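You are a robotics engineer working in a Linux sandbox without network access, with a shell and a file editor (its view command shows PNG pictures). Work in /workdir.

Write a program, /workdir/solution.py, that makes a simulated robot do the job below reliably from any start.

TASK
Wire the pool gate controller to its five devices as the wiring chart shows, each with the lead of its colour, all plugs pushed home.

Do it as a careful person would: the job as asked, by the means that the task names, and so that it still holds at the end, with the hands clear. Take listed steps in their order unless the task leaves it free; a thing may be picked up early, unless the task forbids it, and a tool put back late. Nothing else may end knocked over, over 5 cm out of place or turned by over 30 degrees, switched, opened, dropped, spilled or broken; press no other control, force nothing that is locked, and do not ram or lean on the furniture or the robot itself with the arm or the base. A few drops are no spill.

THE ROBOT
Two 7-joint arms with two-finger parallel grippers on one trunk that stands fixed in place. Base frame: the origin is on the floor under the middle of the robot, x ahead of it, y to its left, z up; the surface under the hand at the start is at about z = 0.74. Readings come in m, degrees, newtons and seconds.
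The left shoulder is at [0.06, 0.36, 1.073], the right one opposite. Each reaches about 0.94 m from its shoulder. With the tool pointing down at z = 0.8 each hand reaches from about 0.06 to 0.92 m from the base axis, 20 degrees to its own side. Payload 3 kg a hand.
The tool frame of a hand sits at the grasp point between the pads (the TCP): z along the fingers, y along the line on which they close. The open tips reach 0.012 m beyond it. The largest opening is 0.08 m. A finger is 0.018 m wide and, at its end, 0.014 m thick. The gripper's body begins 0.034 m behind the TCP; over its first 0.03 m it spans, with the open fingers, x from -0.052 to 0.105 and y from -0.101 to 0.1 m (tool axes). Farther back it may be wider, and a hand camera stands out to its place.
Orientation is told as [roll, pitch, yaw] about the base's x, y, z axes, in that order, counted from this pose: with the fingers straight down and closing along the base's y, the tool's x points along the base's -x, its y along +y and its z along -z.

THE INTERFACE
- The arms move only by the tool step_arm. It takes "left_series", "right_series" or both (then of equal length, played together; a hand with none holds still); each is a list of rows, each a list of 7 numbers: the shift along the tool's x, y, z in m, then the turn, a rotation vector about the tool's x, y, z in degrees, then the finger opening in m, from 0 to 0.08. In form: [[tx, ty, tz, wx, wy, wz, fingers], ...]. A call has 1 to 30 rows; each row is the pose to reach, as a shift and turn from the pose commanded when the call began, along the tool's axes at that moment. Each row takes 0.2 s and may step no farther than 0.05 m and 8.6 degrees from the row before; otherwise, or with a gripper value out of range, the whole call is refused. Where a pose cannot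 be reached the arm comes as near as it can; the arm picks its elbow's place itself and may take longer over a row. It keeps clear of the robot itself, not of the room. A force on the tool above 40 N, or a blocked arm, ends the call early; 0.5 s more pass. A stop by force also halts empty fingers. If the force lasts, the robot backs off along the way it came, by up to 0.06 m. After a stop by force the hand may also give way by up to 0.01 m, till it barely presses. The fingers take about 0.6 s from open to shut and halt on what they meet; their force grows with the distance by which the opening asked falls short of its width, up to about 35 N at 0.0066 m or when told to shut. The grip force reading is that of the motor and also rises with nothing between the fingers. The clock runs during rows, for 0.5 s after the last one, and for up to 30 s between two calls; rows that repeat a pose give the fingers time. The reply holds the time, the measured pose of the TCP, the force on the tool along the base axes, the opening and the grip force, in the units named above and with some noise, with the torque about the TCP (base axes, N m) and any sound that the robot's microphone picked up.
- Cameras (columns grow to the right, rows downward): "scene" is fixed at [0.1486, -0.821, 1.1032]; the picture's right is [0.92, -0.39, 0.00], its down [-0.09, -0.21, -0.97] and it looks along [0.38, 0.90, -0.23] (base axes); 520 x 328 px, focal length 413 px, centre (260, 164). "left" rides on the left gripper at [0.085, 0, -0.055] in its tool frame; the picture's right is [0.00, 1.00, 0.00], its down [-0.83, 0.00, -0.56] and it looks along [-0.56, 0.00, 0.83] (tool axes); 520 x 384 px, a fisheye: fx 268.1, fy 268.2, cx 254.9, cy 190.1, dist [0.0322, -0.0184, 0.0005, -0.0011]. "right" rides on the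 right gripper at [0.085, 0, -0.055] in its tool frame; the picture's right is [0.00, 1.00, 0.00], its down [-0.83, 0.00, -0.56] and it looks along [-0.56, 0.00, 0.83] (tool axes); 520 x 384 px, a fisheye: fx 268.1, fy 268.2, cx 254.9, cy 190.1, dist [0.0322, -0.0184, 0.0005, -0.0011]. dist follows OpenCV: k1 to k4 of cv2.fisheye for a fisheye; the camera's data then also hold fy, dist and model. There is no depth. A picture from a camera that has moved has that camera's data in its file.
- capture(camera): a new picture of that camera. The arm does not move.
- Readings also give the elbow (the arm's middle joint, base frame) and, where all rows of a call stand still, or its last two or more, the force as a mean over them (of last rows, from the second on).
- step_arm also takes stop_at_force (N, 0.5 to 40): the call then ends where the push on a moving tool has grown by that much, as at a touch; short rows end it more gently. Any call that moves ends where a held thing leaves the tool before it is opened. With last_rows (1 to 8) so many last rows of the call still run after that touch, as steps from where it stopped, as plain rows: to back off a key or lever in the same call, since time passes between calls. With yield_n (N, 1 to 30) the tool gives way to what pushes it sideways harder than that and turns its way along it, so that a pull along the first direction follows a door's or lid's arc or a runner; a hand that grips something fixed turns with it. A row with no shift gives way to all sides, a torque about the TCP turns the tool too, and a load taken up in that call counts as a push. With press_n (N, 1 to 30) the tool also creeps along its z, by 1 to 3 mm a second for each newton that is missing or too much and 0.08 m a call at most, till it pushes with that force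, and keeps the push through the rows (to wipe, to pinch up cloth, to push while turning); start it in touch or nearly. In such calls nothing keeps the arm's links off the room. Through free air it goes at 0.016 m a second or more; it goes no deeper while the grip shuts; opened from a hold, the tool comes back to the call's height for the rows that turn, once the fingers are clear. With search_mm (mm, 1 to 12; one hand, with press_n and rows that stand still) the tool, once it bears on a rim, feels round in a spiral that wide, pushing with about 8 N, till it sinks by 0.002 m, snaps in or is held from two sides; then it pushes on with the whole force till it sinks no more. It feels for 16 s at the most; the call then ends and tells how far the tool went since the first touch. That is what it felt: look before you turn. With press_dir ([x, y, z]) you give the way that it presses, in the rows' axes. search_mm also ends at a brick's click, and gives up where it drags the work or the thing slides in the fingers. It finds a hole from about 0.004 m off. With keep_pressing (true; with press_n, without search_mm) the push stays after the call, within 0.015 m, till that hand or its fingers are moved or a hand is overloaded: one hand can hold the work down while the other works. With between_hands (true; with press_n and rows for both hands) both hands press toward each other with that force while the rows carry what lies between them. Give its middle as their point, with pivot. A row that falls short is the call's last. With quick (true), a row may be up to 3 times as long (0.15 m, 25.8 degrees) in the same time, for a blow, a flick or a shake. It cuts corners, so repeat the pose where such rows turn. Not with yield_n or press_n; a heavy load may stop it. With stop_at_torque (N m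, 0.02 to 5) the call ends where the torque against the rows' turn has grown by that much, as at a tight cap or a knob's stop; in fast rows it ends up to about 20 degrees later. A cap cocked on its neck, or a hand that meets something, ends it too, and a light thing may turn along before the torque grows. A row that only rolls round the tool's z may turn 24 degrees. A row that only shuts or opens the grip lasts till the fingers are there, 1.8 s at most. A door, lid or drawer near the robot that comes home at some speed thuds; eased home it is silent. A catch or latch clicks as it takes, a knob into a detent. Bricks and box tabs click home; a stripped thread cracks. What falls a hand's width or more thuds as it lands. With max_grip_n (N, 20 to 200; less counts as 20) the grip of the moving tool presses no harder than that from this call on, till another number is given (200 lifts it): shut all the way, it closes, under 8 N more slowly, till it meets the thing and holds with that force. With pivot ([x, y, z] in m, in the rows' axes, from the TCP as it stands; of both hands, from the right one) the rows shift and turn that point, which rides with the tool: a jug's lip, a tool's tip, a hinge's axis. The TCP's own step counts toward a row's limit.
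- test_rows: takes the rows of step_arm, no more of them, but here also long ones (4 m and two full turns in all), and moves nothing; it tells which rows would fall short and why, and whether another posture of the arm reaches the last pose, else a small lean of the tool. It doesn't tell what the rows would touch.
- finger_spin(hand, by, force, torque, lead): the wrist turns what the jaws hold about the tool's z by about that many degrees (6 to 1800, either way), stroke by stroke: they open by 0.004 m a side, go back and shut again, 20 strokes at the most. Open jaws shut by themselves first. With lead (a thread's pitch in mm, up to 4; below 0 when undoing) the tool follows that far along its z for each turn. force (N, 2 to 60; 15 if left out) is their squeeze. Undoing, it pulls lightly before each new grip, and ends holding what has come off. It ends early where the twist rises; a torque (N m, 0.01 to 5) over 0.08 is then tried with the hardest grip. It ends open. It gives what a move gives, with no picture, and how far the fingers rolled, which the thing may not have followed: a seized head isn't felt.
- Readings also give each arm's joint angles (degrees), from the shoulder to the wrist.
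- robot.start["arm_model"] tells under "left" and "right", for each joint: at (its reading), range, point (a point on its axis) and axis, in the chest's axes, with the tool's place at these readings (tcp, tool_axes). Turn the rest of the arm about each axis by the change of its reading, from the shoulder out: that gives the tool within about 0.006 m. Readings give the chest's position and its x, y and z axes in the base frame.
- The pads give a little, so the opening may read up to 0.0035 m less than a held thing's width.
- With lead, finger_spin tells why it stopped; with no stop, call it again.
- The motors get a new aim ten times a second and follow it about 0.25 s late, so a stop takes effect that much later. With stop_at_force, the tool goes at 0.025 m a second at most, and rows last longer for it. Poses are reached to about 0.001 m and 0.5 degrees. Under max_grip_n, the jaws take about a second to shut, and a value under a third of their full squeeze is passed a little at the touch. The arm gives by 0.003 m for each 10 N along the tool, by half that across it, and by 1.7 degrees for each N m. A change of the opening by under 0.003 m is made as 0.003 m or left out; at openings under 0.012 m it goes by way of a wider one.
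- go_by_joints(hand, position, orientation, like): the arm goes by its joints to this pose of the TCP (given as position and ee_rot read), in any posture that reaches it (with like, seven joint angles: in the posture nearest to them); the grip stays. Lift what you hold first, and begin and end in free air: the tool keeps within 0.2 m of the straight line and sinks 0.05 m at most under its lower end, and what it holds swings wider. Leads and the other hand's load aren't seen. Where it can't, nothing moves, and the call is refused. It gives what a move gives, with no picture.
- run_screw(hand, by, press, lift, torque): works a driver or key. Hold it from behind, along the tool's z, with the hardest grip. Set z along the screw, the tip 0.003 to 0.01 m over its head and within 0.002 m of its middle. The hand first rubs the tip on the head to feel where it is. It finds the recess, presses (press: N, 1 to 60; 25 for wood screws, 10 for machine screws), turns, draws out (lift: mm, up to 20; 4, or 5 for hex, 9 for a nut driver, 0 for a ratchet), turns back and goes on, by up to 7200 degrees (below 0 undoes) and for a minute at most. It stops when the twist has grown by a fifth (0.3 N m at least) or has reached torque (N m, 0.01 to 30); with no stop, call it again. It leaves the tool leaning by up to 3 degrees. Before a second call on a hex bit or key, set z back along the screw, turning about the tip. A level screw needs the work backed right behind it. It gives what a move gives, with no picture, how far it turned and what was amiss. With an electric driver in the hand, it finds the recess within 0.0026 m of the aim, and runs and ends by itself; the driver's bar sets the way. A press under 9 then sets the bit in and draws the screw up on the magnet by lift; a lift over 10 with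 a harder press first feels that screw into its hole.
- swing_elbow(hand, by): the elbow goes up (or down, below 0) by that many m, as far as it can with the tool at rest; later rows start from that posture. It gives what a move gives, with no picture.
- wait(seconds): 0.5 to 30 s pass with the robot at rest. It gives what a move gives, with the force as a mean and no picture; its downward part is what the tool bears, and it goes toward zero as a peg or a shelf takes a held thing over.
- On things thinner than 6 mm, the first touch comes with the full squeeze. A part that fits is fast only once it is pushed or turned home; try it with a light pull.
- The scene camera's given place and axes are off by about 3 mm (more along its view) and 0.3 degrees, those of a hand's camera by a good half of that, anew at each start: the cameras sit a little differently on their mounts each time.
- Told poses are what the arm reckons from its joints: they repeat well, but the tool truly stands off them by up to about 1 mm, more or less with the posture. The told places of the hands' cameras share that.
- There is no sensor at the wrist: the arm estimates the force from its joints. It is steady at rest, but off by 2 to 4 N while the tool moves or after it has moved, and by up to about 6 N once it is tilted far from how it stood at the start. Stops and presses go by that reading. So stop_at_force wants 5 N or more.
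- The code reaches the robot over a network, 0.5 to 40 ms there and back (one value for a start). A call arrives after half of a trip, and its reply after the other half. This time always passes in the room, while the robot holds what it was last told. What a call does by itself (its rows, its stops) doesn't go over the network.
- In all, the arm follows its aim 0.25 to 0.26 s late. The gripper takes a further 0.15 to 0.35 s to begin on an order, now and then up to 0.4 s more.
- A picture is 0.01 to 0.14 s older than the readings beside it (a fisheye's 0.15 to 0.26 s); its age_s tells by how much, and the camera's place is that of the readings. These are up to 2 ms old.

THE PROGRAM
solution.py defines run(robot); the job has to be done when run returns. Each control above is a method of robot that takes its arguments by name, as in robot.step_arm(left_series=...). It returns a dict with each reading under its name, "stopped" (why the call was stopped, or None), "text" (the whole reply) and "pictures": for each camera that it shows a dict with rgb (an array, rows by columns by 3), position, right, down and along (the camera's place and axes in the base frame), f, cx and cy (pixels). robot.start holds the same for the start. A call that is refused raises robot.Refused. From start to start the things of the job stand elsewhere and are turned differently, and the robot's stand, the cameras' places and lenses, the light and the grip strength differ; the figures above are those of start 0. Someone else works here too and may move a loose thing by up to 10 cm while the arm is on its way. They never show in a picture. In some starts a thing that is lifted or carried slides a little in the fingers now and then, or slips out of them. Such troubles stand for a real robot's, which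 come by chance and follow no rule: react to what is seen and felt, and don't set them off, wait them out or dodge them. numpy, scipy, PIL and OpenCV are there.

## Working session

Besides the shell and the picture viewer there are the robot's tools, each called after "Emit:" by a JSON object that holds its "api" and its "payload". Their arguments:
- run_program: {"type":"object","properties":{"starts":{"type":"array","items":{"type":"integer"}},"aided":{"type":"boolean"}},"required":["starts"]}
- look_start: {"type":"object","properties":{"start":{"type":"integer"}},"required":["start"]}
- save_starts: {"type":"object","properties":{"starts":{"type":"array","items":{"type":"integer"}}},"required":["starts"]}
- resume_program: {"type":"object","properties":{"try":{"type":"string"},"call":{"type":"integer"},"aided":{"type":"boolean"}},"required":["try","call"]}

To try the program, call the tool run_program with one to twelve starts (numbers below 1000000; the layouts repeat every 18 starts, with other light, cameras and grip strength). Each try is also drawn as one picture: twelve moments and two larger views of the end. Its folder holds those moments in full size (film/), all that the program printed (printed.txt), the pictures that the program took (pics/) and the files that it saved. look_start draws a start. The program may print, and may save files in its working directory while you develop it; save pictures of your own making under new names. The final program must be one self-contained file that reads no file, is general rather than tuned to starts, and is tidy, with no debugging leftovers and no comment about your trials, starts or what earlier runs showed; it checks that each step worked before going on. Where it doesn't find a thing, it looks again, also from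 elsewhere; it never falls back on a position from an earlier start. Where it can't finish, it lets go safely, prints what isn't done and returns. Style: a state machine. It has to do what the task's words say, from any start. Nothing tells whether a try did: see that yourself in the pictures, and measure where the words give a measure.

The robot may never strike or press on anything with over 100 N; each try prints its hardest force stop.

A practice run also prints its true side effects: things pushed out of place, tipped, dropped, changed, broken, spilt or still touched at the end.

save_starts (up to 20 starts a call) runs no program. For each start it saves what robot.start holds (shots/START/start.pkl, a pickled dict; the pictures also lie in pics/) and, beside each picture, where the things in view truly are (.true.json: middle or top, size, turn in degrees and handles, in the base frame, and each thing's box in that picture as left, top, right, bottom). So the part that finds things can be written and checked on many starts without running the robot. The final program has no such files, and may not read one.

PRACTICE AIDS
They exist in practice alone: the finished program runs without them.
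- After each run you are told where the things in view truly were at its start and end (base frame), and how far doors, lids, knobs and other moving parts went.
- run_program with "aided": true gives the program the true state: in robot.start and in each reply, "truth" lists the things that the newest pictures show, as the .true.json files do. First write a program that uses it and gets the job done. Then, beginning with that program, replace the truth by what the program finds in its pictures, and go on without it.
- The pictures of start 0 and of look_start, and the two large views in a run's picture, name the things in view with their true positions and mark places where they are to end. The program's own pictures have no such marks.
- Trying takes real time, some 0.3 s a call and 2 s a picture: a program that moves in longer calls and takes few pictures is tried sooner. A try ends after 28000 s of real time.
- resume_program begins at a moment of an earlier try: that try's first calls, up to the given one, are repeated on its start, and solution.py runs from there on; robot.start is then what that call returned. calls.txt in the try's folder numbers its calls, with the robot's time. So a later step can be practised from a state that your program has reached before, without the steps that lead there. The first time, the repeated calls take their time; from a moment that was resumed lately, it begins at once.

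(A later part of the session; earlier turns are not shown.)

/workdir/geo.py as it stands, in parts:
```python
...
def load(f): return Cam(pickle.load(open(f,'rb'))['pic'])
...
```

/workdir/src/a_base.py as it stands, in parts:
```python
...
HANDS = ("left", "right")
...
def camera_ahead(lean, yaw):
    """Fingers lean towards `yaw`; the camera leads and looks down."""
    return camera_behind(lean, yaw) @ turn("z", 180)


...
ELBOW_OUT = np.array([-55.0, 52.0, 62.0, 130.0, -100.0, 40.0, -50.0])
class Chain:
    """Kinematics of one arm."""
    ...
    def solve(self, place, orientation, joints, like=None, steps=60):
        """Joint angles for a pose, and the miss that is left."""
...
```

```bash
cd /workdir; ls -la; ls src runs | head -60; cat src/a_base.py
```

```text
total 72
drwxr-xr-x  8 agent agent 4096 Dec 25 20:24 .
drwxr-xr-x 22 root  root  4096 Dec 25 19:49 ..
-rw-r--r--  1 agent agent 1203 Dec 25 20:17 exp1.py
-rw-r--r--  1 agent agent 2137 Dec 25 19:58 geo.py
-rw-r--r--  1 agent agent 1347 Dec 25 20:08 kin.py
-rw-r--r--  1 agent agent 2599 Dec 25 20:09 lib0.py
-rw-r--r--  1 agent agent  827 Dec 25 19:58 mont.py
drwxr-xr-x  2 agent agent 4096 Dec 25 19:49 pics
drwxr-xr-x 11 agent agent 4096 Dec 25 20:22 runs
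drwxr-xr-x 40 agent agent 4096 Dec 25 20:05 shots
-rw-r--r--  1 agent agent 5721 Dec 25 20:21 solution.py
drwxr-xr-x  2 agent agent 4096 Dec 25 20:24 src
drwxr-xr-x  3 agent agent 4096 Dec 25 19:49 start0
-rw-r--r--  1 agent agent 1088 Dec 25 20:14 t1.py
-rw-r--r--  1 agent agent 1297 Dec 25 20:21 t2.py
-rw-r--r--  1 agent agent  667 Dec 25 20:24 t3.py
drwxr-xr-x  2 agent agent 4096 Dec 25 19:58 v
runs:
002_start0
003_start0
003_start8
004_start26
006_start0
007_start11
008_start11
009_start0
010_start11

src:
a_base.py
b_panel.py
"""Wire the pool gate controller to its five devices.

Lengths are in metres, angles in degrees.  The panel frame has its origin on
the table under the controller's middle socket, x into the panel, y to the
left and z up.
"""
import itertools

import cv2
import numpy as np
from scipy import ndimage
from scipy.optimize import least_squares
from scipy.spatial.transform import Rotation

HANDS = ("left", "right")
SIDE = {"left": 1.0, "right": -1.0}
UP = np.array([0.0, 0.0, 1.0])
TOOL_DOWN = np.diag([-1.0, 1.0, -1.0])
TABLE_Z = 0.74


# ---------------------------------------------------------------- geometry

def turn(axis, angle):
    return Rotation.from_euler(axis, angle, degrees=True).as_matrix()


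def turn_by(vector):
    return Rotation.from_rotvec(vector, degrees=True).as_matrix()


def turn_between(start, end):
    """Rotation vector, in the outer frame, that takes one orientation to another."""
    return Rotation.from_matrix(end @ start.T).as_rotvec(degrees=True)


def heading(yaw):
    return np.array([np.cos(np.radians(yaw)), np.sin(np.radians(yaw)), 0.0])


def wrap(angle):
    return (angle + 180.0) % 360.0 - 180.0


def camera_behind(lean, yaw):
    """Fingers lean towards `yaw`; the camera trails and looks ahead."""
    return turn("z", yaw) @ turn("y", -lean) @ TOOL_DOWN


def camera_ahead(lean, yaw):
    """Fingers lean towards `yaw`; the camera leads and looks down."""
    return camera_behind(lean, yaw) @ turn("z", 180)


def ray_box(origin, rays, low, high):
    """Distance at which each ray enters an axis-aligned box, inf if it misses."""
    inverse = 1.0 / np.where(np.abs(rays) < 1e-9, 1e-9, rays)
    a, b = (np.asarray(low) - origin) * inverse, (np.asarray(high) - origin) * inverse
    enter, leave = np.minimum(a, b).max(-1), np.maximum(a, b).min(-1)
    return np.where((enter <= leave) & (leave > 0), enter, np.inf)


def box_distance(points, low, high):
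    """Signed distance of points from an axis-aligned box."""
    excess = np.maximum(np.asarray(low) - points, points - np.asarray(high))
    return np.linalg.norm(np.maximum(excess, 0), axis=-1) + np.minimum(excess.max(-1), 0)


# ----------------------------------------------------------------- cameras

LENS_AT = np.array([0.085, 0.0, -0.055])
LENS_TILT = 34.2
LENS_AXES = np.array([[0.0, 1.0, 0.0],
                      [-np.cos(np.radians(LENS_TILT)), 0.0, -np.sin(np.radians(LENS_TILT))],
                      [-np.sin(np.radians(LENS_TILT)), 0.0, np.cos(np.radians(LENS_TILT))]])


class View:
    """One picture of a hand's fisheye camera.

    `mount` is the camera's error on its mount: a shift and a rotation vector
    in the camera's own axes.
    """

    _pixel_rays = {}
    _free_pixels = {}

    def __init__(self, picture, hand, opening, mount=None):
        self.rgb = np.asarray(picture["rgb"])
        self.hand, self.opening = hand, opening
        self.told_place = np.array(picture["position"], float)
        u, _, vt = np.linalg.svd(np.array([picture[k] for k in ("right", "down", "along")], float))
        self.told_axes = u @ vt
        self.focal = np.array([picture["f"], picture.get("fy", picture["f"])])
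        self.centre = np.array([picture["cx"], picture["cy"]])
        self.dist = np.array(picture["dist"], float)
        self.set_mount(np.zeros(6) if mount is None else mount)

    def set_mount(self, mount):
        self.place = self.told_place + mount[:3] @ self.told_axes
        self.axes = turn_by(mount[3:]).T @ self.told_axes

    def _stretch(self, angle):
        k, a = self.dist, angle * angle
        return 1 + a * (k[0] + a * (k[1] + a * (k[2] + a * k[3])))

    def project(self, points):
        q = (np.asarray(points, float) - self.place) @ self.axes.T
        radius = np.maximum(np.hypot(q[..., 0], q[..., 1]), 1e-9)
        angle = np.minimum(np.arctan2(radius, q[..., 2]), 1.5)
        return q[..., :2] * (angle * self._stretch(angle) / radius)[..., None] * self.focal + self.centre

    def _lens_rays(self, pixels):
        m = (np.asarray(pixels, float) - self.centre) / self.focal
        seen = np.maximum(np.linalg.norm(m, axis=-1), 1e-9)
        angle = seen
        for _ in range(5):
            angle = seen / self._stretch(angle)
        return np.concatenate([m * (np.sin(angle) / seen)[..., None], np.cos(angle)[..., None]], -1)

    def _all_lens_rays(self):
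        if self.hand not in View._pixel_rays:
            rows, columns = self.rgb.shape[:2]
            grid = np.dstack(np.meshgrid(np.arange(columns), np.arange(rows)))
            View._pixel_rays[self.hand] = self._lens_rays(grid).astype(np.float32)
        return View._pixel_rays[self.hand]

    def rays(self, pixels=None):
        return (self._all_lens_rays() if pixels is None else self._lens_rays(pixels)) @ self.axes

    def on_level(self, pixels, z):
        rays = self.rays(pixels)
        return self.place + rays * ((z - self.place[2]) / np.minimum(rays[..., 2], -1e-3))[..., None]

    def free(self):
        """Pixels that show the room, not the hand or the rim of the lens."""
        key = self.hand, round(self.opening * 500)
        if key not in View._free_pixels:
            lens = self._all_lens_rays()
            rays, half = lens @ LENS_AXES, self.opening / 2
            hidden = lens[..., 2] < np.cos(np.radians(59))
            for low, high in (([-0.02, -0.11, -0.12], [0.02, 0.11, -0.032]),
                              ([-0.011, half - 0.003, -0.012], [0.011, half + 0.017, 0.014]),
                              ([-0.013, half + 0.001, -0.04], [0.013, half + 0.029, -0.008])):
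                for mirror in ([1, 1, 1], [1, -1, 1]):
                    hidden |= np.isfinite(ray_box(LENS_AT, rays * mirror, low, high))
            View._free_pixels[key] = ~hidden
        return View._free_pixels[key]

    def sample(self, image, points):
        """Values of an image of this view at the places of 3D points (a 2D grid of them)."""
        at = self.project(points).astype(np.float32)
        return cv2.remap(np.asarray(image, np.float32), at[..., 0], at[..., 1], cv2.INTER_LINEAR)

    def grey(self):
        return self.rgb.astype(np.float32).mean(2)


# -------------------------------------------------------------------- arms

ELBOW_OUT = np.array([-55.0, 52.0, 62.0, 130.0, -100.0, 40.0, -50.0])


class Chain:
    """Kinematics of one arm."""

    def __init__(self, start, hand):
        model, chest = start["arm_model"][hand], np.array(start["chest position"])
        self.zero, self.limits = np.array(model["at"]), np.array(model["range"])
        self.points, self.tcp = np.array(model["point"]) + chest, np.array(model["tcp"]) + chest
        self.tool = np.array(model["tool_axes"]).T
        axes = np.array(model["axis"])
        self.axes = axes / np.linalg.norm(axes, axis=1, keepdims=True)

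    def forward(self, joints):
        """Tool place and orientation, and each joint's point and axis."""
        turns = turn_by(self.axes * (joints - self.zero)[:, None])
        rotation, shift, points, axes = np.eye(3), np.zeros(3), [], []
        for point, axis, own in zip(self.points, self.axes, turns):
            points.append(rotation @ point + shift)
            axes.append(rotation @ axis)
            shift = shift + rotation @ (point - own @ point)
            rotation = rotation @ own
        return rotation @ self.tcp + shift, rotation @ self.tool, np.array(points), np.array(axes)

    def solve(self, place, orientation, joints, like=None, steps=60):
        """Joint angles for a pose, and the miss that is left."""
        for step in range(steps):
            at, facing, points, axes = self.forward(joints)
            miss = np.r_[place - at, 0.3 * np.radians(turn_between(facing, orientation))]
            settling = like is None or step > steps - 12
            if settling and np.linalg.norm(miss) < 2e-4:
                break
            jacobian = np.vstack([np.cross(axes, at - points).T, 0.3 * axes.T])
            inverse = jacobian.T @ np.linalg.inv(jacobian @ jacobian.T + 1e-4 * np.eye(6))
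            change = np.degrees(inverse @ miss)
            if not settling:
                change += 0.2 * (np.eye(7) - inverse @ jacobian) @ (like - joints)
            change *= min(1.0, 15.0 / max(np.abs(change).max(), 1e-9))
            joints = np.clip(joints + change, self.limits[:, 0] + 3, self.limits[:, 1] - 3)
        return joints, np.linalg.norm(miss)
```

```bash
cd /workdir; cat src/b_panel.py; cat lib0.py; cat exp1.py; cat geo.py; cat mont.py; cat t3.py
```

```text
# ------------------------------------------------------------------- panel

SOCKET_HEIGHT = 0.050
BOARD = (np.array([0.060, -0.41, 0.0]), np.array([0.085, 0.41, 0.47]))

# Housings from left to right: middle, width, height, grey value of the face.
HOUSINGS = {"power supply": (0.335, 0.105, 0.090, 75),
            "card reader": (0.215, 0.070, 0.120, 35),
            "controller": (0.000, 0.250, 0.140, 135),
            "exit button": (-0.214, 0.070, 0.116, 130),
            "gate strike": (-0.299, 0.045, 0.130, 135),
            "network box": (-0.380, 0.070, 0.084, 190)}
PORTS = {"EXIT": 0.090, "POWER": 0.045, "NETWORK": 0.0, "STRIKE": -0.045, "READER": -0.090}

# The wiring chart: lead colour, controller port, device, kind of plug.
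CHART = {"green": ("EXIT", "exit button", "jack"),
         "red": ("POWER", "power supply", "barrel"),
         "yellow": ("NETWORK", "network box", "flat"),
         "orange": ("STRIKE", "gate strike", "barrel"),
         "blue": ("READER", "card reader", "flat")}

# Width, height and length of each kind of plug's metal tip.
TIPS = {"jack": (0.0035, 0.0035, 0.014), "barrel": (0.0055, 0.0055, 0.010), "flat": (0.0117, 0.008, 0.013)}


def draw_panel(y, z):
    """Grey sketch of the panel's front at the given places, and where it is defined."""
    y, z = np.meshgrid(y, z)
    sketch = np.where(z < 0.02, 95.0, 65.0)

    def paint(middle, width, bottom, top, grey):
        sketch[(np.abs(y - middle) <= width / 2) & (z >= bottom) & (z <= top)] = grey

    for name, (middle, width, height, grey) in HOUSINGS.items():
        paint(middle, width, 0.0, height, grey)
        if name != "controller":
            paint(middle, min(0.054, width - 0.006), 0.006, 0.031, max(140, grey))
    paint(0.0, 0.170, 0.108, 0.128, 55)
    paint(0.0, 0.222, 0.069, 0.083, 150)
    paint(0.0, 0.185, 0.011, 0.023, 100)
    paint(HOUSINGS["exit button"][0], 0.030, 0.073, 0.103, 70)
    paint(HOUSINGS["gate strike"][0], 0.028, 0.074, 0.114, 65)
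    sketch[z < 0] = 130
    return sketch.astype(np.float32)


class Panel:
    """Where the board with the controller and its devices stands."""

    def __init__(self, x, y, z, yaw):
        self.origin, self.yaw = np.array([x, y, z], float), yaw
        self.axes = turn("z", yaw)

    def to_base(self, points):
        return np.asarray(points, float) @ self.axes.T + self.origin

    def to_panel(self, points):
        return (np.asarray(points, float) - self.origin) @ self.axes

    def face_grid(self, y, z):
        y, z = np.meshgrid(y, z)
        return self.to_base(np.dstack([np.zeros_like(y), y, z]))


def find_panel(views):
    """Sweep a sketch of the panel over the room; return the best place and its correlation."""
    def sweep(xs, ys, yaws, pitch):
        z = np.arange(0.128, -0.012, -pitch)
        own = np.arange(-0.42, 0.39, pitch)
        wide = ys[0] + own[0] + pitch * np.arange(len(own) + round((ys[1] - ys[0]) / pitch))
        sketch = cv2.GaussianBlur(draw_panel(own, z), (0, 0), 1.0)
        ones, best = np.ones_like(sketch), (-1.0, None)
        images = [np.dstack([cv2.GaussianBlur(v.grey(), (0, 0), 250 * pitch), v.free()]) for v in views]
        for x, yaw in itertools.product(xs, yaws):
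            trial = Panel(x, 0.0, TABLE_Z, yaw)
            grid, total = trial.face_grid(wide, z), 0.0
            for view, image in zip(views, images):
                grey, seen = np.moveaxis(view.sample(image, grid), -1, 0)
                seen = (seen > 0.99).astype(np.float32)
                n, g, gg, s, ss, gs = (cv2.matchTemplate(a, b, cv2.TM_CCORR)[0].astype(float) for a, b in (
                    (seen, ones), (seen * grey, ones), (seen * grey ** 2, ones),
                    (seen, sketch), (seen, sketch ** 2), (seen * grey, sketch)))
                n = np.maximum(n, 1)
                spread = np.sqrt(np.maximum(gg - g * g / n, 4 * n) * np.maximum(ss - s * s / n, 4 * n))
                total = total + (gs - g * s / n) / spread * np.minimum(1, n / (0.5 * sketch.size))
            k = int(np.argmax(total))
            if total[k] / len(views) > best[0]:
                best = total[k] / len(views), (x, ys[0] + k * pitch, yaw)
        return best

    _, (x, y, yaw) = sweep(np.arange(0.48, 0.95, 0.015), (-0.3, 0.35), np.arange(-12, 13, 3), 0.008)
    score, (x, y, yaw) = sweep(x + np.arange(-4, 5) * 0.004, (y - 0.024, y + 0.024),
                               yaw + np.arange(-4, 5) * 0.6, 0.003)
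    return Panel(*Panel(x, 0.0, TABLE_Z, yaw).to_base([0.0, y, 0.0]), yaw), score
import numpy as np, cv2, pickle, time
from scipy.spatial.transform import Rotation as Rot
R0=np.diag([-1.,1,-1])
def rot(r): return Rot.from_euler('xyz',r,degrees=True).as_matrix()@R0
def tool(pitch=0,yaw=0,flip=False):
    R=Rot.from_euler('z',yaw,degrees=True).as_matrix()@Rot.from_euler('y',-pitch,degrees=True).as_matrix()@R0
    return R@np.diag([-1.,-1,1]) if flip else R
class B:
    def __init__(s,robot):
        s.r=robot; s.last=robot.start; s.g={h:min(0.08,robot.start[h+'_grip_width']) for h in ('left','right')}; s.n=0
        s.cmd={h:s.pose(h) for h in ('left','right')}
    def pose(s,h): return np.array(s.last[h+'_position']),rot(s.last[h+'_ee_rot'])
    def rep(s,h,tag):
        L=s.last; p,R=s.pose(h); pc,Rc=s.cmd[h]
        print(f"{L['clock']:.1f}",h,tag,np.round(p,4),'err',np.round((p-pc)*1000,1),np.round(Rot.from_matrix(R@Rc.T).as_rotvec(degrees=True),1),'F',L[h+'_force'],'w',L[h+'_grip_width'],L[h+'_grip_force'],L['stopped'],np.round(L[h+'_joint angles']).astype(int),
           [l for l in L['text'].split('\n') if not l.startswith(('left','right','clock','chest'))])
    def go(s,h,p=None,R=None,g=None,step=0.04,hold=0,turn=8,**kw):
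        for it in range(4):
            p0,Ra=s.cmd[h]
            if R is None: R=Ra
            if p is None: p=p0
            if g is not None: s.g[h]=g
            d=Ra.T@(np.array(p)-p0); w=Rot.from_matrix(Ra.T@R).as_rotvec(degrees=True)
            n=int(max(1,np.ceil(np.linalg.norm(d)/step),np.ceil(np.linalg.norm(w)/turn)))
            rows=[[*map(float,d*k/n),*map(float,w*k/n),s.g[h]] for k in range(1,n+1)]
            rows=(rows+rows[-1:]*hold)[:30]
            s.last=s.r.step_arm(**{h+'_series':rows},**kw)
            s.cmd[h]=(p0+Ra@np.array(rows[-1][:3]),Ra@Rot.from_rotvec(rows[-1][3:6],degrees=True).as_matrix())
            s.rep(h,'go')
            if s.last['stopped'] or 'press_n' in kw or np.linalg.norm(s.pose(h)[0]-s.cmd[h][0])>0.004: s.cmd[h]=s.pose(h); break
            if n<=30: break
        return s.last
    def wait(s,h,t=0.5):
        s.last=s.r.wait(seconds=t); s.rep(h,'wait')
    def jump(s,h,p,R,like=None):
        e=Rot.from_matrix(R@R0).as_euler('xyz',degrees=True)
        s.last=s.r.go_by_joints(hand=h,position=list(map(float,p)),orientation=list(map(float,e)),**({'like':like} if like else {}))
        s.cmd[h]=(np.array(p,float),R); s.rep(h,'jump')
    def snap(s,cam,name=None):
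        r=s.r.capture(camera=cam); p=r['pictures'][cam]
        pickle.dump(dict(pic=dict(p),read={k:v for k,v in r.items() if k!='pictures'}),open(f'{name or s.n}.pkl','wb')); s.n+=1
        return p
PREF=np.radians([-55,52,62,130,-100,40,-50])
def jump(b,h,p,R):
    K=Kin(b.r.start,h); q,e,sv=K.ik(np.array(p,float),R,PREF,PREF)
    b.jump(h,p,R,list(map(float,np.degrees(q))))
def truth(b,name,h='left'):
    print([ (t['centre'],t.get('yaw'),t.get('tilt')) for t in b.r.capture(camera=h)['truth']+b.r.capture(camera='scene')['truth'] if name+' plug' in t['name']])
def pick(b,h,c,yaw,A,tip):
    u=np.array([np.cos(np.radians(yaw)),np.sin(np.radians(yaw)),0])
    c=np.array([*c,0.7475])+(12-tip)/2000*u
    tcp=c-0.008*u; tcp[2]=0.74+0.0165
    b.g[h]=0.03
    jump(b,h,tcp+[0,0,0.12],tool(A,yaw,1))
    b.go(h,tcp+[0,0,0.04],g=0.03); b.go(h,tcp,step=0.02)
    b.go(h,g=0.0,hold=1)
    b.go(h,tcp+[0,0,0.06],step=0.02)
def insert(b,h,S,A,tip,dp=0,err=(0,0),F=20):
    R=tool(A+dp,0,1); off=Rot.from_euler('y',-dp,degrees=True).apply([-0.021-tip/1000,0,0.009])+[0,*err]; S=np.array(S)
    b.go(h,S+off+[-0.04,0,0.01],R,step=0.02,turn=5)
    b.go(h,S+off+[-0.004,0,0.0],step=0.02)
    d=R.T@np.array([1.,0,0])
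    b.go(h,hold=5,press_n=F,search_mm=6,press_dir=list(map(float,d))); print(b.last.get(h+'_mean force'))
def leave(b,h):
    b.go(h,g=0.025,hold=1)
    b.go(h,b.cmd[h][0]+[-0.06,0,0.07]); 
import numpy as np, cv2, pickle
class Cam:
    def __init__(s,p):
        s.rgb=p['rgb']; s.p=np.array(p['position'],float); s.R=np.array([p['right'],p['down'],p['along']],float)
        s.f=np.array([p['f'],p.get('fy',p['f'])]); s.c=np.array([p['cx'],p['cy']]); s.k=np.array(p['dist']) if 'dist' in p else None
    def proj(s,P):
        q=(np.asarray(P,float)-s.p)@s.R.T
        if s.k is None: return q[...,:2]/q[...,2:]*s.f+s.c
        r=np.hypot(q[...,0],q[...,1]); t=np.arctan2(r,q[...,2]); t2=t*t
        td=t*(1+t2*(s.k[0]+t2*(s.k[1]+t2*(s.k[2]+t2*s.k[3]))))
        return q[...,:2]*(td/np.maximum(r,1e-9))[...,None]*s.f+s.c
    def ray(s,uv):
        m=(np.asarray(uv,float)-s.c)/s.f
        if s.k is None: d=np.concatenate([m,np.ones_like(m[...,:1])],-1); d/=np.linalg.norm(d,axis=-1,keepdims=True); return d@s.R
        td=np.linalg.norm(m,axis=-1); t=td.copy()
        for _ in range(8):
            t2=t*t; t=td/(1+t2*(s.k[0]+t2*(s.k[1]+t2*(s.k[2]+t2*s.k[3]))))
        d=np.concatenate([m*(np.sin(t)/np.maximum(td,1e-9))[...,None],np.cos(t)[...,None]],-1)
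        return d@s.R
    def hit(s,uv,o,n):
        d=s.ray(uv); return s.p+d*(((np.array(o)-s.p)@n)/(d@np.array(n,float)))[...,None]
    def rect(s,o,u,v,nu,nv):
        P=np.array(o)+np.arange(nu)[None,:,None]*np.array(u)+np.arange(nv)[:,None,None]*np.array(v)
        m=s.proj(P).astype(np.float32)
        return cv2.remap(s.rgb,m[...,0],m[...,1],cv2.INTER_CUBIC)
def load(f): return Cam(pickle.load(open(f,'rb'))['pic'])
def tri(cs,uvs):
    A=np.zeros((3,3)); b=np.zeros(3)
    for c,uv in zip(cs,uvs):
        d=c.ray(uv); M=np.eye(3)-np.outer(d,d); A+=M; b+=M@c.p
    return np.linalg.solve(A,b)
def grid(im,x0,dx,y0,dy,step):
    im=im.copy(); h,w=im.shape[:2]
    for k in range(-300,300):
        v=k*step; c=int(round((v-x0)/dx)); r=int(round((v-y0)/dy))
        if 0<=c<w: cv2.line(im,(c,0),(c,8),(0,255,255),1); cv2.putText(im,f'{v*1000:.0f}',(c-8,20),0,0.35,(0,255,255)); im[::6,c]=(0,255,255)
        if 0<=r<h: cv2.line(im,(0,r),(8,r),(0,255,255),1); cv2.putText(im,f'{v*1000:.0f}',(10,r+4),0,0.35,(0,255,255)); im[r,::6]=(0,255,255)
    return im
import sys,pickle,numpy as np,cv2
def mont(ims,out,cols=3,sc=1.0):
    ims=[cv2.resize(i,None,fx=sc,fy=sc,interpolation=cv2.INTER_CUBIC) if sc!=1 else i for i in ims]
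    h=max(i.shape[0] for i in ims); w=max(i.shape[1] for i in ims)
    rows=(len(ims)+cols-1)//cols
    M=np.zeros((h*rows,w*cols,3),np.uint8)
    for k,i in enumerate(ims): M[k//cols*h:k//cols*h+i.shape[0],k%cols*w:k%cols*w+i.shape[1]]=i
    cv2.imwrite(out,M)
if __name__=='__main__':
    cols=int(sys.argv[1]); sc=float(sys.argv[2]); ims=[]
    for f in sys.argv[3:]:
        if f.endswith('pkl'): im=pickle.load(open(f,'rb'))['pic']['rgb'][:,:,::-1]
        else: im=cv2.imread(f)
        if im.shape[0]==384: im=im[::-1,::-1]
        im=im.copy(); cv2.putText(im,f.split('/')[-1],(3,14),0,0.45,(0,0,255),1); ims.append(im)
    mont(ims,'v/a.png',cols,sc)
import pickle,time,sys
exec(open('src/a_base.py').read()+open('src/b_panel.py').read())
import json
for i in list(range(18))+[26]:
    s=pickle.load(open(f'shots/{i}/start.pkl','rb'))
    V=[View(s['pictures'][h],h,0.08) for h in HANDS]
    t=time.time(); P,sc=find_panel(V)
    th={}
    for c in ['scene','left','right']:
        for t_ in json.load(open(f'shots/{i}/pics/000_{c}.true.json'))['things']:
            if 'plug' in t_['name']: th[(t_['name'],-t_['centre'][1])]=P.to_panel(t_['centre'])
    print(i,P.origin.round(3),round(P.yaw,1),round(sc,2),round(time.time()-t,1),' '.join(f"{k[0][0]}{-v[0]*1000:.0f}/{v[1]*100:.0f}" for k,v in sorted(th.items())))
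```

View /workdir/start0/pics/000_scene.png

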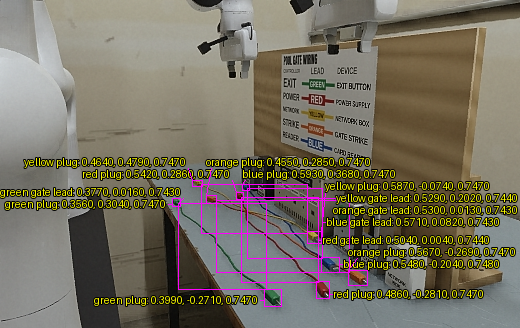

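```bash
cd /workdir; python t3.py; cat shots/0/pics/000_left.true.json | head -c 2500; ls runs/010_start11 runs/010_start11/pics; cat runs/010_start11/printed.txt | tail -40 | cut -c1-300
```

```text
0 [ 0.475 -0.087  0.74 ] -3.0 0.57 2.5 b-94/46 b-79/-11 g140/38 g67/-19 o40/37 o-101/-18 r-47/38 r-21/-19 y41/56 y-111/2
1 [0.754 0.001 0.74 ] 0.6 0.75 2.3 b148/33 b148/-24 g205/19 g109/-36 o81/32 o108/-25 r25/27 r23/-30 y79/41 y183/-15
2 [ 0.709 -0.001  0.74 ] 0.6 0.59 2.3 b27/33 b30/-24 g240/21 g197/-36 o120/26 o140/-32 r77/21 r64/-36 y177/38 y232/-19
3 [0.755 0.05  0.74 ] 1.8 0.6 2.3 b31/27 b48/-30 g233/16 g192/-42 o49/34 o29/-23 r55/18 r132/-39 y112/45 y16/-11
4 [0.705 0.004 0.74 ] 0.6 0.69 2.3 b98/43 b45/-14 g132/17 g81/-40 o69/30 o146/-26 r46/21 r171/-35 y205/38 y186/-20
5 [0.601 0.052 0.74 ] -0.6 0.69 2.3 b148/34 b138/-24 g192/21 g200/-36 o88/35 o39/-22 r31/20 r86/-36 y224/35 y176/-22
6 [0.642 0.147 0.74 ] -4.8 0.56 2.2 b99/40 b62/-17 g235/34 g209/-23 o186/17 o-10/-17 r65/29 r37/-27 y82/27 y144/-29
7 [0.709 0.149 0.74 ] 1.2 0.65 2.2 b62/35 b155/-22 g234/21 g193/-36 o119/27 o149/-30 r68/24 r65/-33 y121/41 y197/-16
8 [0.498 0.315 0.74 ] -4.8 0.02 2.2 b-60/-2 b-108/-59 g7/-7 g-32/-65 o-99/1 o-200/-55 r-176/-19 r-182/-76 y-128/9 y-152/-47
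9 [0.757 0.049 0.74 ] 0.6 0.65 2.5 b169/26 b122/-31 g224/22 g234/-36 o18/45 o91/-12 r110/16 r78/-41 y138/35 y186/-22
10 [0.654 0.052 0.74 ] -0.6 0.68 2.4 b155/38 b171/-19 g223/24 g223/-34 o108/40 o87/-16 r75/27 r143/-30 y217/36 y195/-22
11 [0.806 0.097 0.74 ] 0.0 0.64 2.5 b55/37 b48/-21 g129/18 g157/-40 o143/41 o96/-16 r83/19 r78/-38 y172/30 y199/-27
12 [ 0.656 -0.046  0.74 ] 0.0 0.66 2.5 b149/35 b149/-23 g210/26 g181/-31 o24/20 o86/-37 r63/32 r24/-25 y173/42 y209/-15
13 [ 0.705 -0.001  0.74 ] 0.6 0.66 2.5 b67/35 b43/-22 g231/20 g246/-38 o48/19 o171/-37 r77/26 r16/-30 y230/34 y176/-23
14 [0.604 0.001 0.74 ] 0.6 0.65 2.3 b70/43 b21/-14 g232/21 g212/-37 o33/31 o111/-25 r35/21 r105/-35 y214/31 y200/-27
15 [0.758 0.148 0.74 ] 1.2 0.72 2.3 b115/25 b190/-32 g205/27 g237/-30 o140/36 o137/-21 r40/22 r114/-35 y99/43 y104/-15
16 [0.757 0.049 0.74 ] 0.6 0.65 2.3 b136/40 b53/-17 g235/28 g237/-30 o20/39 o21/-18 r78/18 r67/-39 y179/27 y157/-30
17 [0.654 0.055 0.74 ] -0.6 0.65 2.3 b163/27 b146/-29 g231/22 g242/-36 o58/37 o123/-20 r15/36 r25/-21 y137/43 y167/-14
26 [ 0.706 -0.052  0.74 ] 0.6 0.64 2.3 b146/34 b152/-23 g217/30 g232/-28 o104/37 o56/-20 r46/16 r94/-41 y68/44 y96/-11
{"time_s": 0.0, "things": [{"name": "blue gate lead", "centre": [0.571, 0.082, 0.743], "corners": [[0.549, -0.18, 0.748], [0.549, -0.18, 0.748], [0.591, 0.345, 0.747], [0.591, 0.345, 0.747]], "top_z": 0.748, "box": [29, 93, 305, 136]}, {"name": "blue plug", "centre": [0.593, 0.368, 0.747], "size": [0.015, 0.015, 0.051], "yaw": -5.0, "tilt": 90, "foot_top_z": [0.74, 0.755], "box": [304, 114, 336, 128]}, {"name": "blue plug", "centre": [0.548, -0.204, 0.748], "size": [0.015, 0.015, 0.051], "yaw": 178.0, "tilt": 90, "foot_top_z": [0.74, 0.755], "box": [15, 110, 33, 122]}, {"name": "red gate lead", "centre": [0.504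, 0.004, 0.744], "corners": [[0.49, -0.259, 0.747], [0.49, -0.259, 0.747], [0.539, 0.264, 0.747], [0.539, 0.264, 0.747]], "top_z": 0.747, "box": [-2, 55, 255, 119]}, {"name": "red plug", "centre": [0.542, 0.286, 0.747], "size": [0.015, 0.015, 0.048], "yaw": -7.0, "tilt": 90, "foot_top_z": [0.74, 0.755], "box": [255, 83, 286, 95]}, {"name": "red plug", "centre": [0.486, -0.281, 0.747], "size": [0.015, 0.015, 0.048], "yaw": 170.0, "tilt": 90, "foot_top_z": [0.74, 0.755], "box": [-11, 87, 5, 103]}, {"name": "green gate lead", "centre": [0.377, 0.016, 0.743], "corners": [[0.358, 0.28, 0.747], [0.397, -0.247, 0.747], [0.397, -0.247, 0.747], [0.358, 0.28, 0.747]], "top_z": 0.747, "box": [-3, -34, 267, 53]}, {"name": "green plug", "centre": [0.356, 0.304, 0.747], "size": [0.015, 0.015, 0.052], "yaw": 4.0, "tilt": 90, "foot_top_z": [0.74, 0.755], "box": [266, -39, 304, -25]}, {"name": "green plug", "centre": [0.399, -0.271, 0.747], "size": [0.015, 0.015, 0.052], "yaw": -176.0, "tilt": 90, "foot_top_z": [0.74, 0.755], "box": [-16, 47, 0, 64]}, {"name": "orange gate lead", "centre": [0.53, 0.013, 0.743], "corners": [[0.464, 0.265, 0.747], [0.565, -0.247, 0.747], [0.565, -0.247, 0.747], [0.464, 0.265, 0.747]], "top_z": 0.747, "box": [14, 39, 256, 127]}, {"name": "orange plug", "centre": [0.455, 0.285, 0.747], "size": [0.015, 0.015, 0.048], "yaw": 24.0, "tilt": 90, "foot_top_z": [0.74, 0.755], "box": [255, 25, 287, 41]}, {"name": "orange plug", "centre": [0.567, -0.269, 0.747], "size": [0.015, 0.015, 0.048], "yaw": -174.0, "tilt": 90, "foot_top_z": [0.74, 0.755], "box": [3, 122, 16, 134]}, {"name": "yellow gate lead", "centre": [0.529, 0.202, 0.744], "corners": [[0.47, 0.457, 0.747], [0.588, -0.05, 0.747], [0.588, -0.05, 0.747], [0.47, 0.457, 0.747]], "top_z": 0.747, "box": [84, 51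, 388, 130]}, {"name": "yellow plug", "centre": [0.464, 0.479, 0.747], "size": [0.runs/010_start11:
a1.pkl
a2.pkl
a3.pkl
a4.pkl
calls.txt
film
film.png
pics
printed.txt
solution.py

runs/010_start11/pics:
000_left.json
000_left.png
000_right.json
000_right.png
000_scene.json
000_scene.png
006_right.json
006_right.png
009_right.json
009_right.png
013_right.json
013_right.png
019_right.json
019_right.png
1.5 right go [ 0.3997 -0.2001  1.05  ] err [-0.3 -0.1  0. ] [ 0.2 -0.2  0.1] F [2.4, 1.3, 2.0] w 0.0799 0.0 None [ 20 -30   5 151   3  58  23] []
4.5 left go [0.4196 0.1202 1.    ] err [-0.4  0.2  0. ] [ 0.2  0.2 -0.3] F [1.6, -0.1, 1.6] w 0.0 25.3 None [ 27 -14   7 146   2  49 -58] []
7.5 right jump [ 0.42   -0.0397  1.1   ] err [0.  0.3 0. ] [-0.2 -0.   0. ] F [1.7, 0.3, 1.1] w 0.0799 0.1 None [105 -62 -74 152 -30  20 -39] []
8.6 right wait [ 0.4199 -0.0398  1.1   ] err [-0.1  0.2  0. ] [-0.2  0.1 -0. ] F [1.2, -0.2, 1.2] w 0.0799 0.1 None [105 -62 -74 152 -30  20 -39] []
11.5 left go [0.42   0.12   0.9996] err [ 0.   0.  -0.4] [ 0.1  0.1 -0.1] F [0.3, -0.7, 0.2] w 0.0795 0.1 None [  37  -14   -3  146   -1   49 -146] []
12.5 right wait [ 0.4199 -0.0397  1.1   ] err [-0.1  0.3  0. ] [-0.2  0.1 -0. ] F [1.4, -0.1, 1.1] w 0.0799 0.0 None [105 -62 -74 152 -30  20 -39] []
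15.4 left go [0.4201 0.1204 0.9993] err [ 0.1  0.4 -0.7] [0.1 0.2 0.3] F [1.4, -0.7, 1.6] w 0.0795 0.0 None [ 26 -14   7 146   2  49 -58] []
16.5 right wait [ 0.4199 -0.0397  1.1   ] err [-0.1  0.3  0. ] [-0.2  0.1 -0. ] F [1.4, -0.3, 1.3] w 0.0799 0.0 None [105 -62 -74 152 -30  20 -39] []
18.0 right go [ 0.419  -0.2003  1.0499] err [-1.  -0.3 -0.1] [ 0.  -0.1 -0.1] F [0.3, -0.5, -0.9] w 0.0799 0.1 None [ 77 -78 -79 160 -32  41 -56] []
19.9 left go [0.4197 0.1195 1.1   ] err [-0.3 -0.5  0. ] [-0.2 -0.2 -0.2] F [3.4, 3.5, -2.4] w 0.0795 0.0 None [  40  -30  -18  152   53   48 -102] []
21.4 right go [ 0.4195 -0.0396  1.08  ] err [-0.5  0.4  0. ] [-0.2 -0.1 -0.1] F [-0.3, -1.3, -0.3] w 0.0799 0.0 None [108 -72 -85 156 -32   8 -48] []
22.4 right wait [ 0.4199 -0.0399  1.0801] err [-0.1  0.1  0.1] [-0.2 -0.1 -0.1] F [1.3, 0.2, -0.4] w 0.0799 0.1 None [108 -72 -85 156 -32   8 -48] []
```

```bash
cd /workdir; cat runs/010_start11/calls.txt | head -12 | cut -c1-220; python - <<'E'
import pickle,numpy as np
s=pickle.load(open('shots/0/start.pkl','rb'))
print(s.keys()); m=s['arm_model']['left']; print(m['range'],m['at'],m['point'],m['tcp']); print(s['arm_model']['right']['range'])
print({k:v for k,v in s['pictures']['left'].items() if k!='rgb'})
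exec(open('src/a_base.py').read())
for i in range(18):
    s=pickle.load(open(f'shots/{i}/start.pkl','rb')); print(i,s['left_position'],s['right_position'],s['chest position'])
# reach
s=pickle.load(open('shots/0/start.pkl','rb'))
for h in HANDS:
    C=Chain(s,h)
    for (x,y0) in [(0.605,0.05),(0.758,0.148),(0.806,0.097),(0.706,-0.052)]:
        out=[]
        for y in [.335,.215,.09,.045,0,-.045,-.09,-.214,-.299,-.38]:
            q,e=C.solve(np.array([x-0.021,y0+y,0.799]),camera_ahead(35,0),ELBOW_OUT.copy(),ELBOW_OUT)
            out.append(f"{e*1000:.0f}({q[3]:.0f})")
        print(h,x,y0,' '.join(out))
E
cat runs/007_start11/printed.txt | head -30 | cut -c1-260
```

```text
1 1.5 s step_arm
2 4.5 s step_arm
3 7.5 s go_by_joints
4 8.6 s wait
5 8.6 s capture
6 11.5 s step_arm
7 12.5 s wait
8 12.5 s capture
9 15.4 s step_arm
10 16.5 s wait
11 16.5 s capture
12 18.0 s step_arm
dict_keys(['stopped', 'text', 'clock', 'left_position', 'left_ee_rot', 'left_force', 'left_ft_torque', 'left_grip_width', 'left_grip_force', 'left_joint angles', 'left_elbow', 'right_position', 'right_ee_rot', 'right_force', 'right_ft_torque', 'right_grip_width', 'right_grip_force', 'right_joint angles', 'right_elbow', 'chest position', 'chest axes', 'pictures', 'arm_model'])
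[[-164.0, 164.0], [-99.0, 99.0], [-164.0, 164.0], [6.0, 174.0], [-164.0, 164.0], [-33.0, 179.0], [-209.0, 119.0]] [6.38, -12.19, 5.31, 127.59, 1.34, 64.53, 11.15] [[0.06, 0.36, 0.0], [0.06, 0.36, 0.0], [-0.0063, 0.3674, 0.3089], [0.0727, 0.3509, 0.3262], [0.4474, 0.276, 0.2357], [0.4474, 0.276, 0.2357], [0.5338, 0.2591, 0.1287]] [0.5338, 0.2589, 0.0287]
[[-164.0, 164.0], [-99.0, 99.0], [-164.0, 164.0], [6.0, 174.0], [-164.0, 164.0], [-33.0, 179.0], [-209.0, 119.0]]
{'position': array([0.4492, 0.259 , 1.1562]), 'right': array([-0.0018,  1.    , -0.0021]), 'down': array([0.8267, 0.0026, 0.5627]), 'along': array([ 5.627e-01, -7.000e-04, -8.267e-01]), 'f': 268.1, 'cx': 254.9, 'cy': 190.1, 'fy': 268.2, 'dist': array([ 0.0322, -0.0184,  0.0005, -0.0011]), 'model': 'fisheye', 'age_s': 0.203}
0 [0.5338, 0.2589, 1.1015] [0.5731, -0.1974, 1.1505] [0.0001, -0.0001, 1.0729]
1 [0.5656, 0.3122, 1.069] [0.4769, -0.1996, 1.1088] [0.0001, 0.0002, 1.0729]
2 [0.4929, 0.2638, 1.1681] [0.5924, -0.2199, 1.103] [-0.0002, 0.0, 1.0729]
3 [0.4537, 0.2497, 1.124] [0.6007, -0.1861, 1.1516] [-0.0001, 0.0001, 1.0731]
4 [0.5049, 0.2276, 1.0721] [0.5966, -0.2313, 1.1213] [0.0001, -0.0002, 1.0729]
5 [0.5478, 0.3593, 1.0832] [0.5467, -0.1954, 1.0872] [-0.0, -0.0, 1.0732]
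6 [0.3802, 0.3559, 1.083] [0.5725, -0.0804, 1.164] [-0.0002, 0.0002, 1.073]
7 [0.4257, 0.2929, 1.1618] [0.4845, -0.0268, 1.0865] [-0.0, -0.0001, 1.0729]
8 [0.5805, 0.1707, 1.1237] [0.4889, -0.194, 1.1324] [0.0, 0.0001, 1.073]
9 [0.561, 0.2396, 1.0978] [0.5401, -0.1451, 1.1595] [0.0, -0.0001, 1.0729]
10 [0.5198, 0.2957, 1.0646] [0.5681, -0.1959, 1.1643] [0.0, -0.0, 1.073]
11 [0.4876, 0.3325, 1.1283] [0.5403, -0.1028, 1.0905] [0.0, 0.0001, 1.073]
12 [0.5813, 0.2121, 1.1668] [0.5517, -0.2635, 1.103] [0.0001, -0.0001, 1.0729]
13 [0.4727, 0.2533, 1.1121] [0.5595, -0.2927, 1.0801] [0.0, -0.0001, 1.073]
14 [0.4824, 0.2218, 1.1444] [0.4886, -0.1998, 1.1206] [-0.0001, 0.0001, 1.073]
15 [0.4281, 0.3786, 1.1165] [0.4078, -0.0481, 1.0979] [0.0, 0.0, 1.0731]
16 [0.57, 0.3812, 1.124] [0.5774, -0.181, 1.1422] [-0.0001, 0.0001, 1.0732]
17 [0.586, 0.323, 1.1047] [0.6253, -0.2463, 1.0949] [-0.0, -0.0001, 1.073]
left 0.605 0.05 0(131) 0(133) 0(128) 0(125) 0(121) 0(116) 0(110) 0(90) 0(68) 12(33)
left 0.758 0.148 0(102) 0(105) 0(105) 0(103) 0(100) 0(97) 0(93) 0(75) 0(54) 32(21)
left 0.806 0.097 0(95) 0(96) 0(92) 0(89) 0(85) 0(80) 0(74) 0(43) 48(19) 105(20)
left 0.706 -0.052 0(115) 0(112) 0(102) 0(96) 0(90) 0(82) 0(73) 23(12) 173(31) 269(29)
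right 0.605 0.05 60(33) 0(63) 0(94) 0(102) 0(109) 0(115) 0(120) 0(130) 0(133) 0(133)
right 0.758 0.148 348(24) 203(23) 37(21) 1(24) 0(55) 0(68) 0(77) 0(94) 0(101) 0(104)
right 0.806 0.097 214(21) 126(20) 38(18) 5(19) 0(51) 0(63) 0(72) 0(87) 0(93) 0(95)
right 0.706 -0.052 66(28) 0(68) 0(92) 0(98) 0(103) 0(107) 0(110) 0(115) 0(115) 0(112)
1.9 right go [ 0.4199 -0.3494  1.0503] err [-0.1  0.6  0.3] [ 0.2 -0.1  0.1] F [2.2, 1.5, 2.5] w 0.0799 0.0 None [  9 -33  -8 153  -4  59   5] []
3.6 left go [0.4499 0.3001 0.9498] err [-0.1  0.1 -0.2] [ 0.1 -0.1 -0.4] F [0.4, -0.6, 1.5] w 0.0799 0.1 None [ 11 -15  -2 155  -1  40 -36] []
-- (0.5, 0.3) (0.58, 0.38)
5.5 left go [0.5007 0.3001 0.9503] err [0.7 0.1 0.3] [ 0.2  0.2 -0.1] F [-0.6, -2.0, 0.7] w 0.0799 0.0 None [ 12   0   6 139 -38  60 -47] []
6.9 left go [0.5    0.3004 0.8001] err [0.  0.4 0.1] [-0.1 -0.2  0.1] F [0.1, -1.8, 0.9] w 0.0799 0.1 None [ 14  23   4 135 -54  52 -26] []
11.2 left go [0.5005 0.3802 0.8102] err [0.5 0.2 0.2] [ 0.2  0.1 -0. ] F [1.9, 0.8, 1.2] w 0.0799 0.0 None [ -64   27   51  145 -163   22  -41] []
[0.2, 0.5, 1.3319]
12.8 left go [0.58   0.3803 0.7994] err [ 0.   0.3 -0.6] [-0.1 -0.   0.1] F [1.3, -0.1, 0.3] w 0.0799 0.0 None [ -52   35   42  131 -155   19  -50] []
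14.7 left go [0.5004 0.3803 0.8995] err [ 0.4  0.3 -0.5] [-0.   0.1  0.1] F [2.6, 0.1, -0.1] w 0.0799 0.1 None [ -93   15   81  147 -153    9  -46] []
-- (0.45, 0.45) (0.58, 0.5)
17.6 left go [0.4503 0.4503 0.9499] err [ 0.3  0.3 -0.1] [ 0.   0.2 -0.2] F [-0.7, -2.3, -0.1] w 0.0799 0.0 None [-130   19  128  152  -61   60  -48] []
18.9 left go [0.4501 0.4508 0.7996] err [ 0.1  0.8 -0.4] [ 0.1 -0.   0. ] F [-0.6, -2.1, 1.6] w 0.0799 0.0 None [-131  -24  130  150  -57   26  -34] []
22.0 left go [0.4844 0.4826 0.8065] err [-15.6 -17.4  -3.5] [ 0.5 -0.2 29.8] F [1.0, -0.3, 1.0] w 0.0799 0.1 None [-163  -19  151  143 -164   18    4] []
[0.235, 0.3499, 1.349]
23.7 left go [0.5797 0.4986 0.8008] err [-0.3 -1.4  0.8] [0.4 0.4 0.7] F [0.8, -0.8, 0.2] w 0.0799 0.2 None [-164  -32  152  123 -162    9    7] []
25.7 left go [0.4995 0.5002 0.9004] err [-0.5  0.2  0.4] [0.  0.1 0.1] F [1.0, 0.2, 0.4] w 0.0799 0.1 None [-145   -6  125  142 -150    6  -19] []
-- (0.6, 0.45) (0.74, 0.5)
28.2 left go [0.6    0.4506 0.9505] err [0.  0.6 0.5] [-0.1  0.2  0.3] F [-0.9, -1.7, -0.3] w 0.0799 0.1 None [-129  -18  126  127  -28   45  -71] []
29.5 left go [0.5999 0.4506 0.8004] err [-0.1  0.6  0.4] [-0.1  0.1  0.2] F [-1.1, -2.7, 0.7] w 0.0799 0.1 None [-135  -42  134  126  -23   29  -63] []
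33.2 left go [0.6507 0.4918 0.8093] err [-9.3 -8.2 -0.7] [ 0.1  0.6 14.5] F [1.7, 0.3, 0.6] w 0.0799 0.1 None [-164  -44  144  130  -31  -33 -135] []
[0.3289, 0.332, 1.256]
34.8 left go [0.74   0.5005 0.7999] err [ 0.   0.5 -0.1] [-0.   0.1  0.2] F [2.1, 1.0, 0.9] w 0.0799 0.0 None [-164  -57  136  102  -61  -28  -95] []
36.7 left go [0.6591 0.4998 0.8999] err [-0.9 -0.2 -0.1] [-0.1 -0.  -0.1] F [2.9, -1.0, -0.5] w 0.0799 0.1 None [-151  -39  123  124  -66  -31 -100] []
-- (0.4, 0.15) (0.58, 0.3)
39.4 left go [0.4001 0.1497 0.9493] err [ 0.1 -0.3 -0.7] [ 0.2 -0.2  0.1] F [0.8, -1.7, 1.1] w 0.0799 0.1 None [-45 -24  86 140  -4  63 -51] []
40.9 left go [0.401  0.1489 0.7994] err [ 1.  -1.1 -0.6] [0.2 0.1 0.2] F [0.4, -2.6, 0.9] w 0.0799 0.0 None [-78 -40 125 137   7  50 -50] []
45.9 left go [0.498  0.2949 0.8102] err [-2.  -5.1  0.2] [ 0.4 -0.1  2.7] F [1.6, -0.1, 0.7] w 0.0799 0.1 None [-153  -16  163  144 -164   19   -3] []
[0.2178, 0.3069, 1.354]
47.5 left go [0.58   0.2971 0.8006] err [ 0.  -2.9  0.6] [0.6 0.2 0.6] F [2.6, -0.2, 1.4] w 0.0799 0.0 None [-156  -27  164  127 -164   12   -1] []
49.4 left go [0.5001 0.2996 0.8997] err [ 0.1 -0.4 -0.3] [ 0.1  0.  -0.1] F [2.8, -1.9, 1.1] w 0.0799 0.2 None [-132   -2  136  146 -150    8  -24] []
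```

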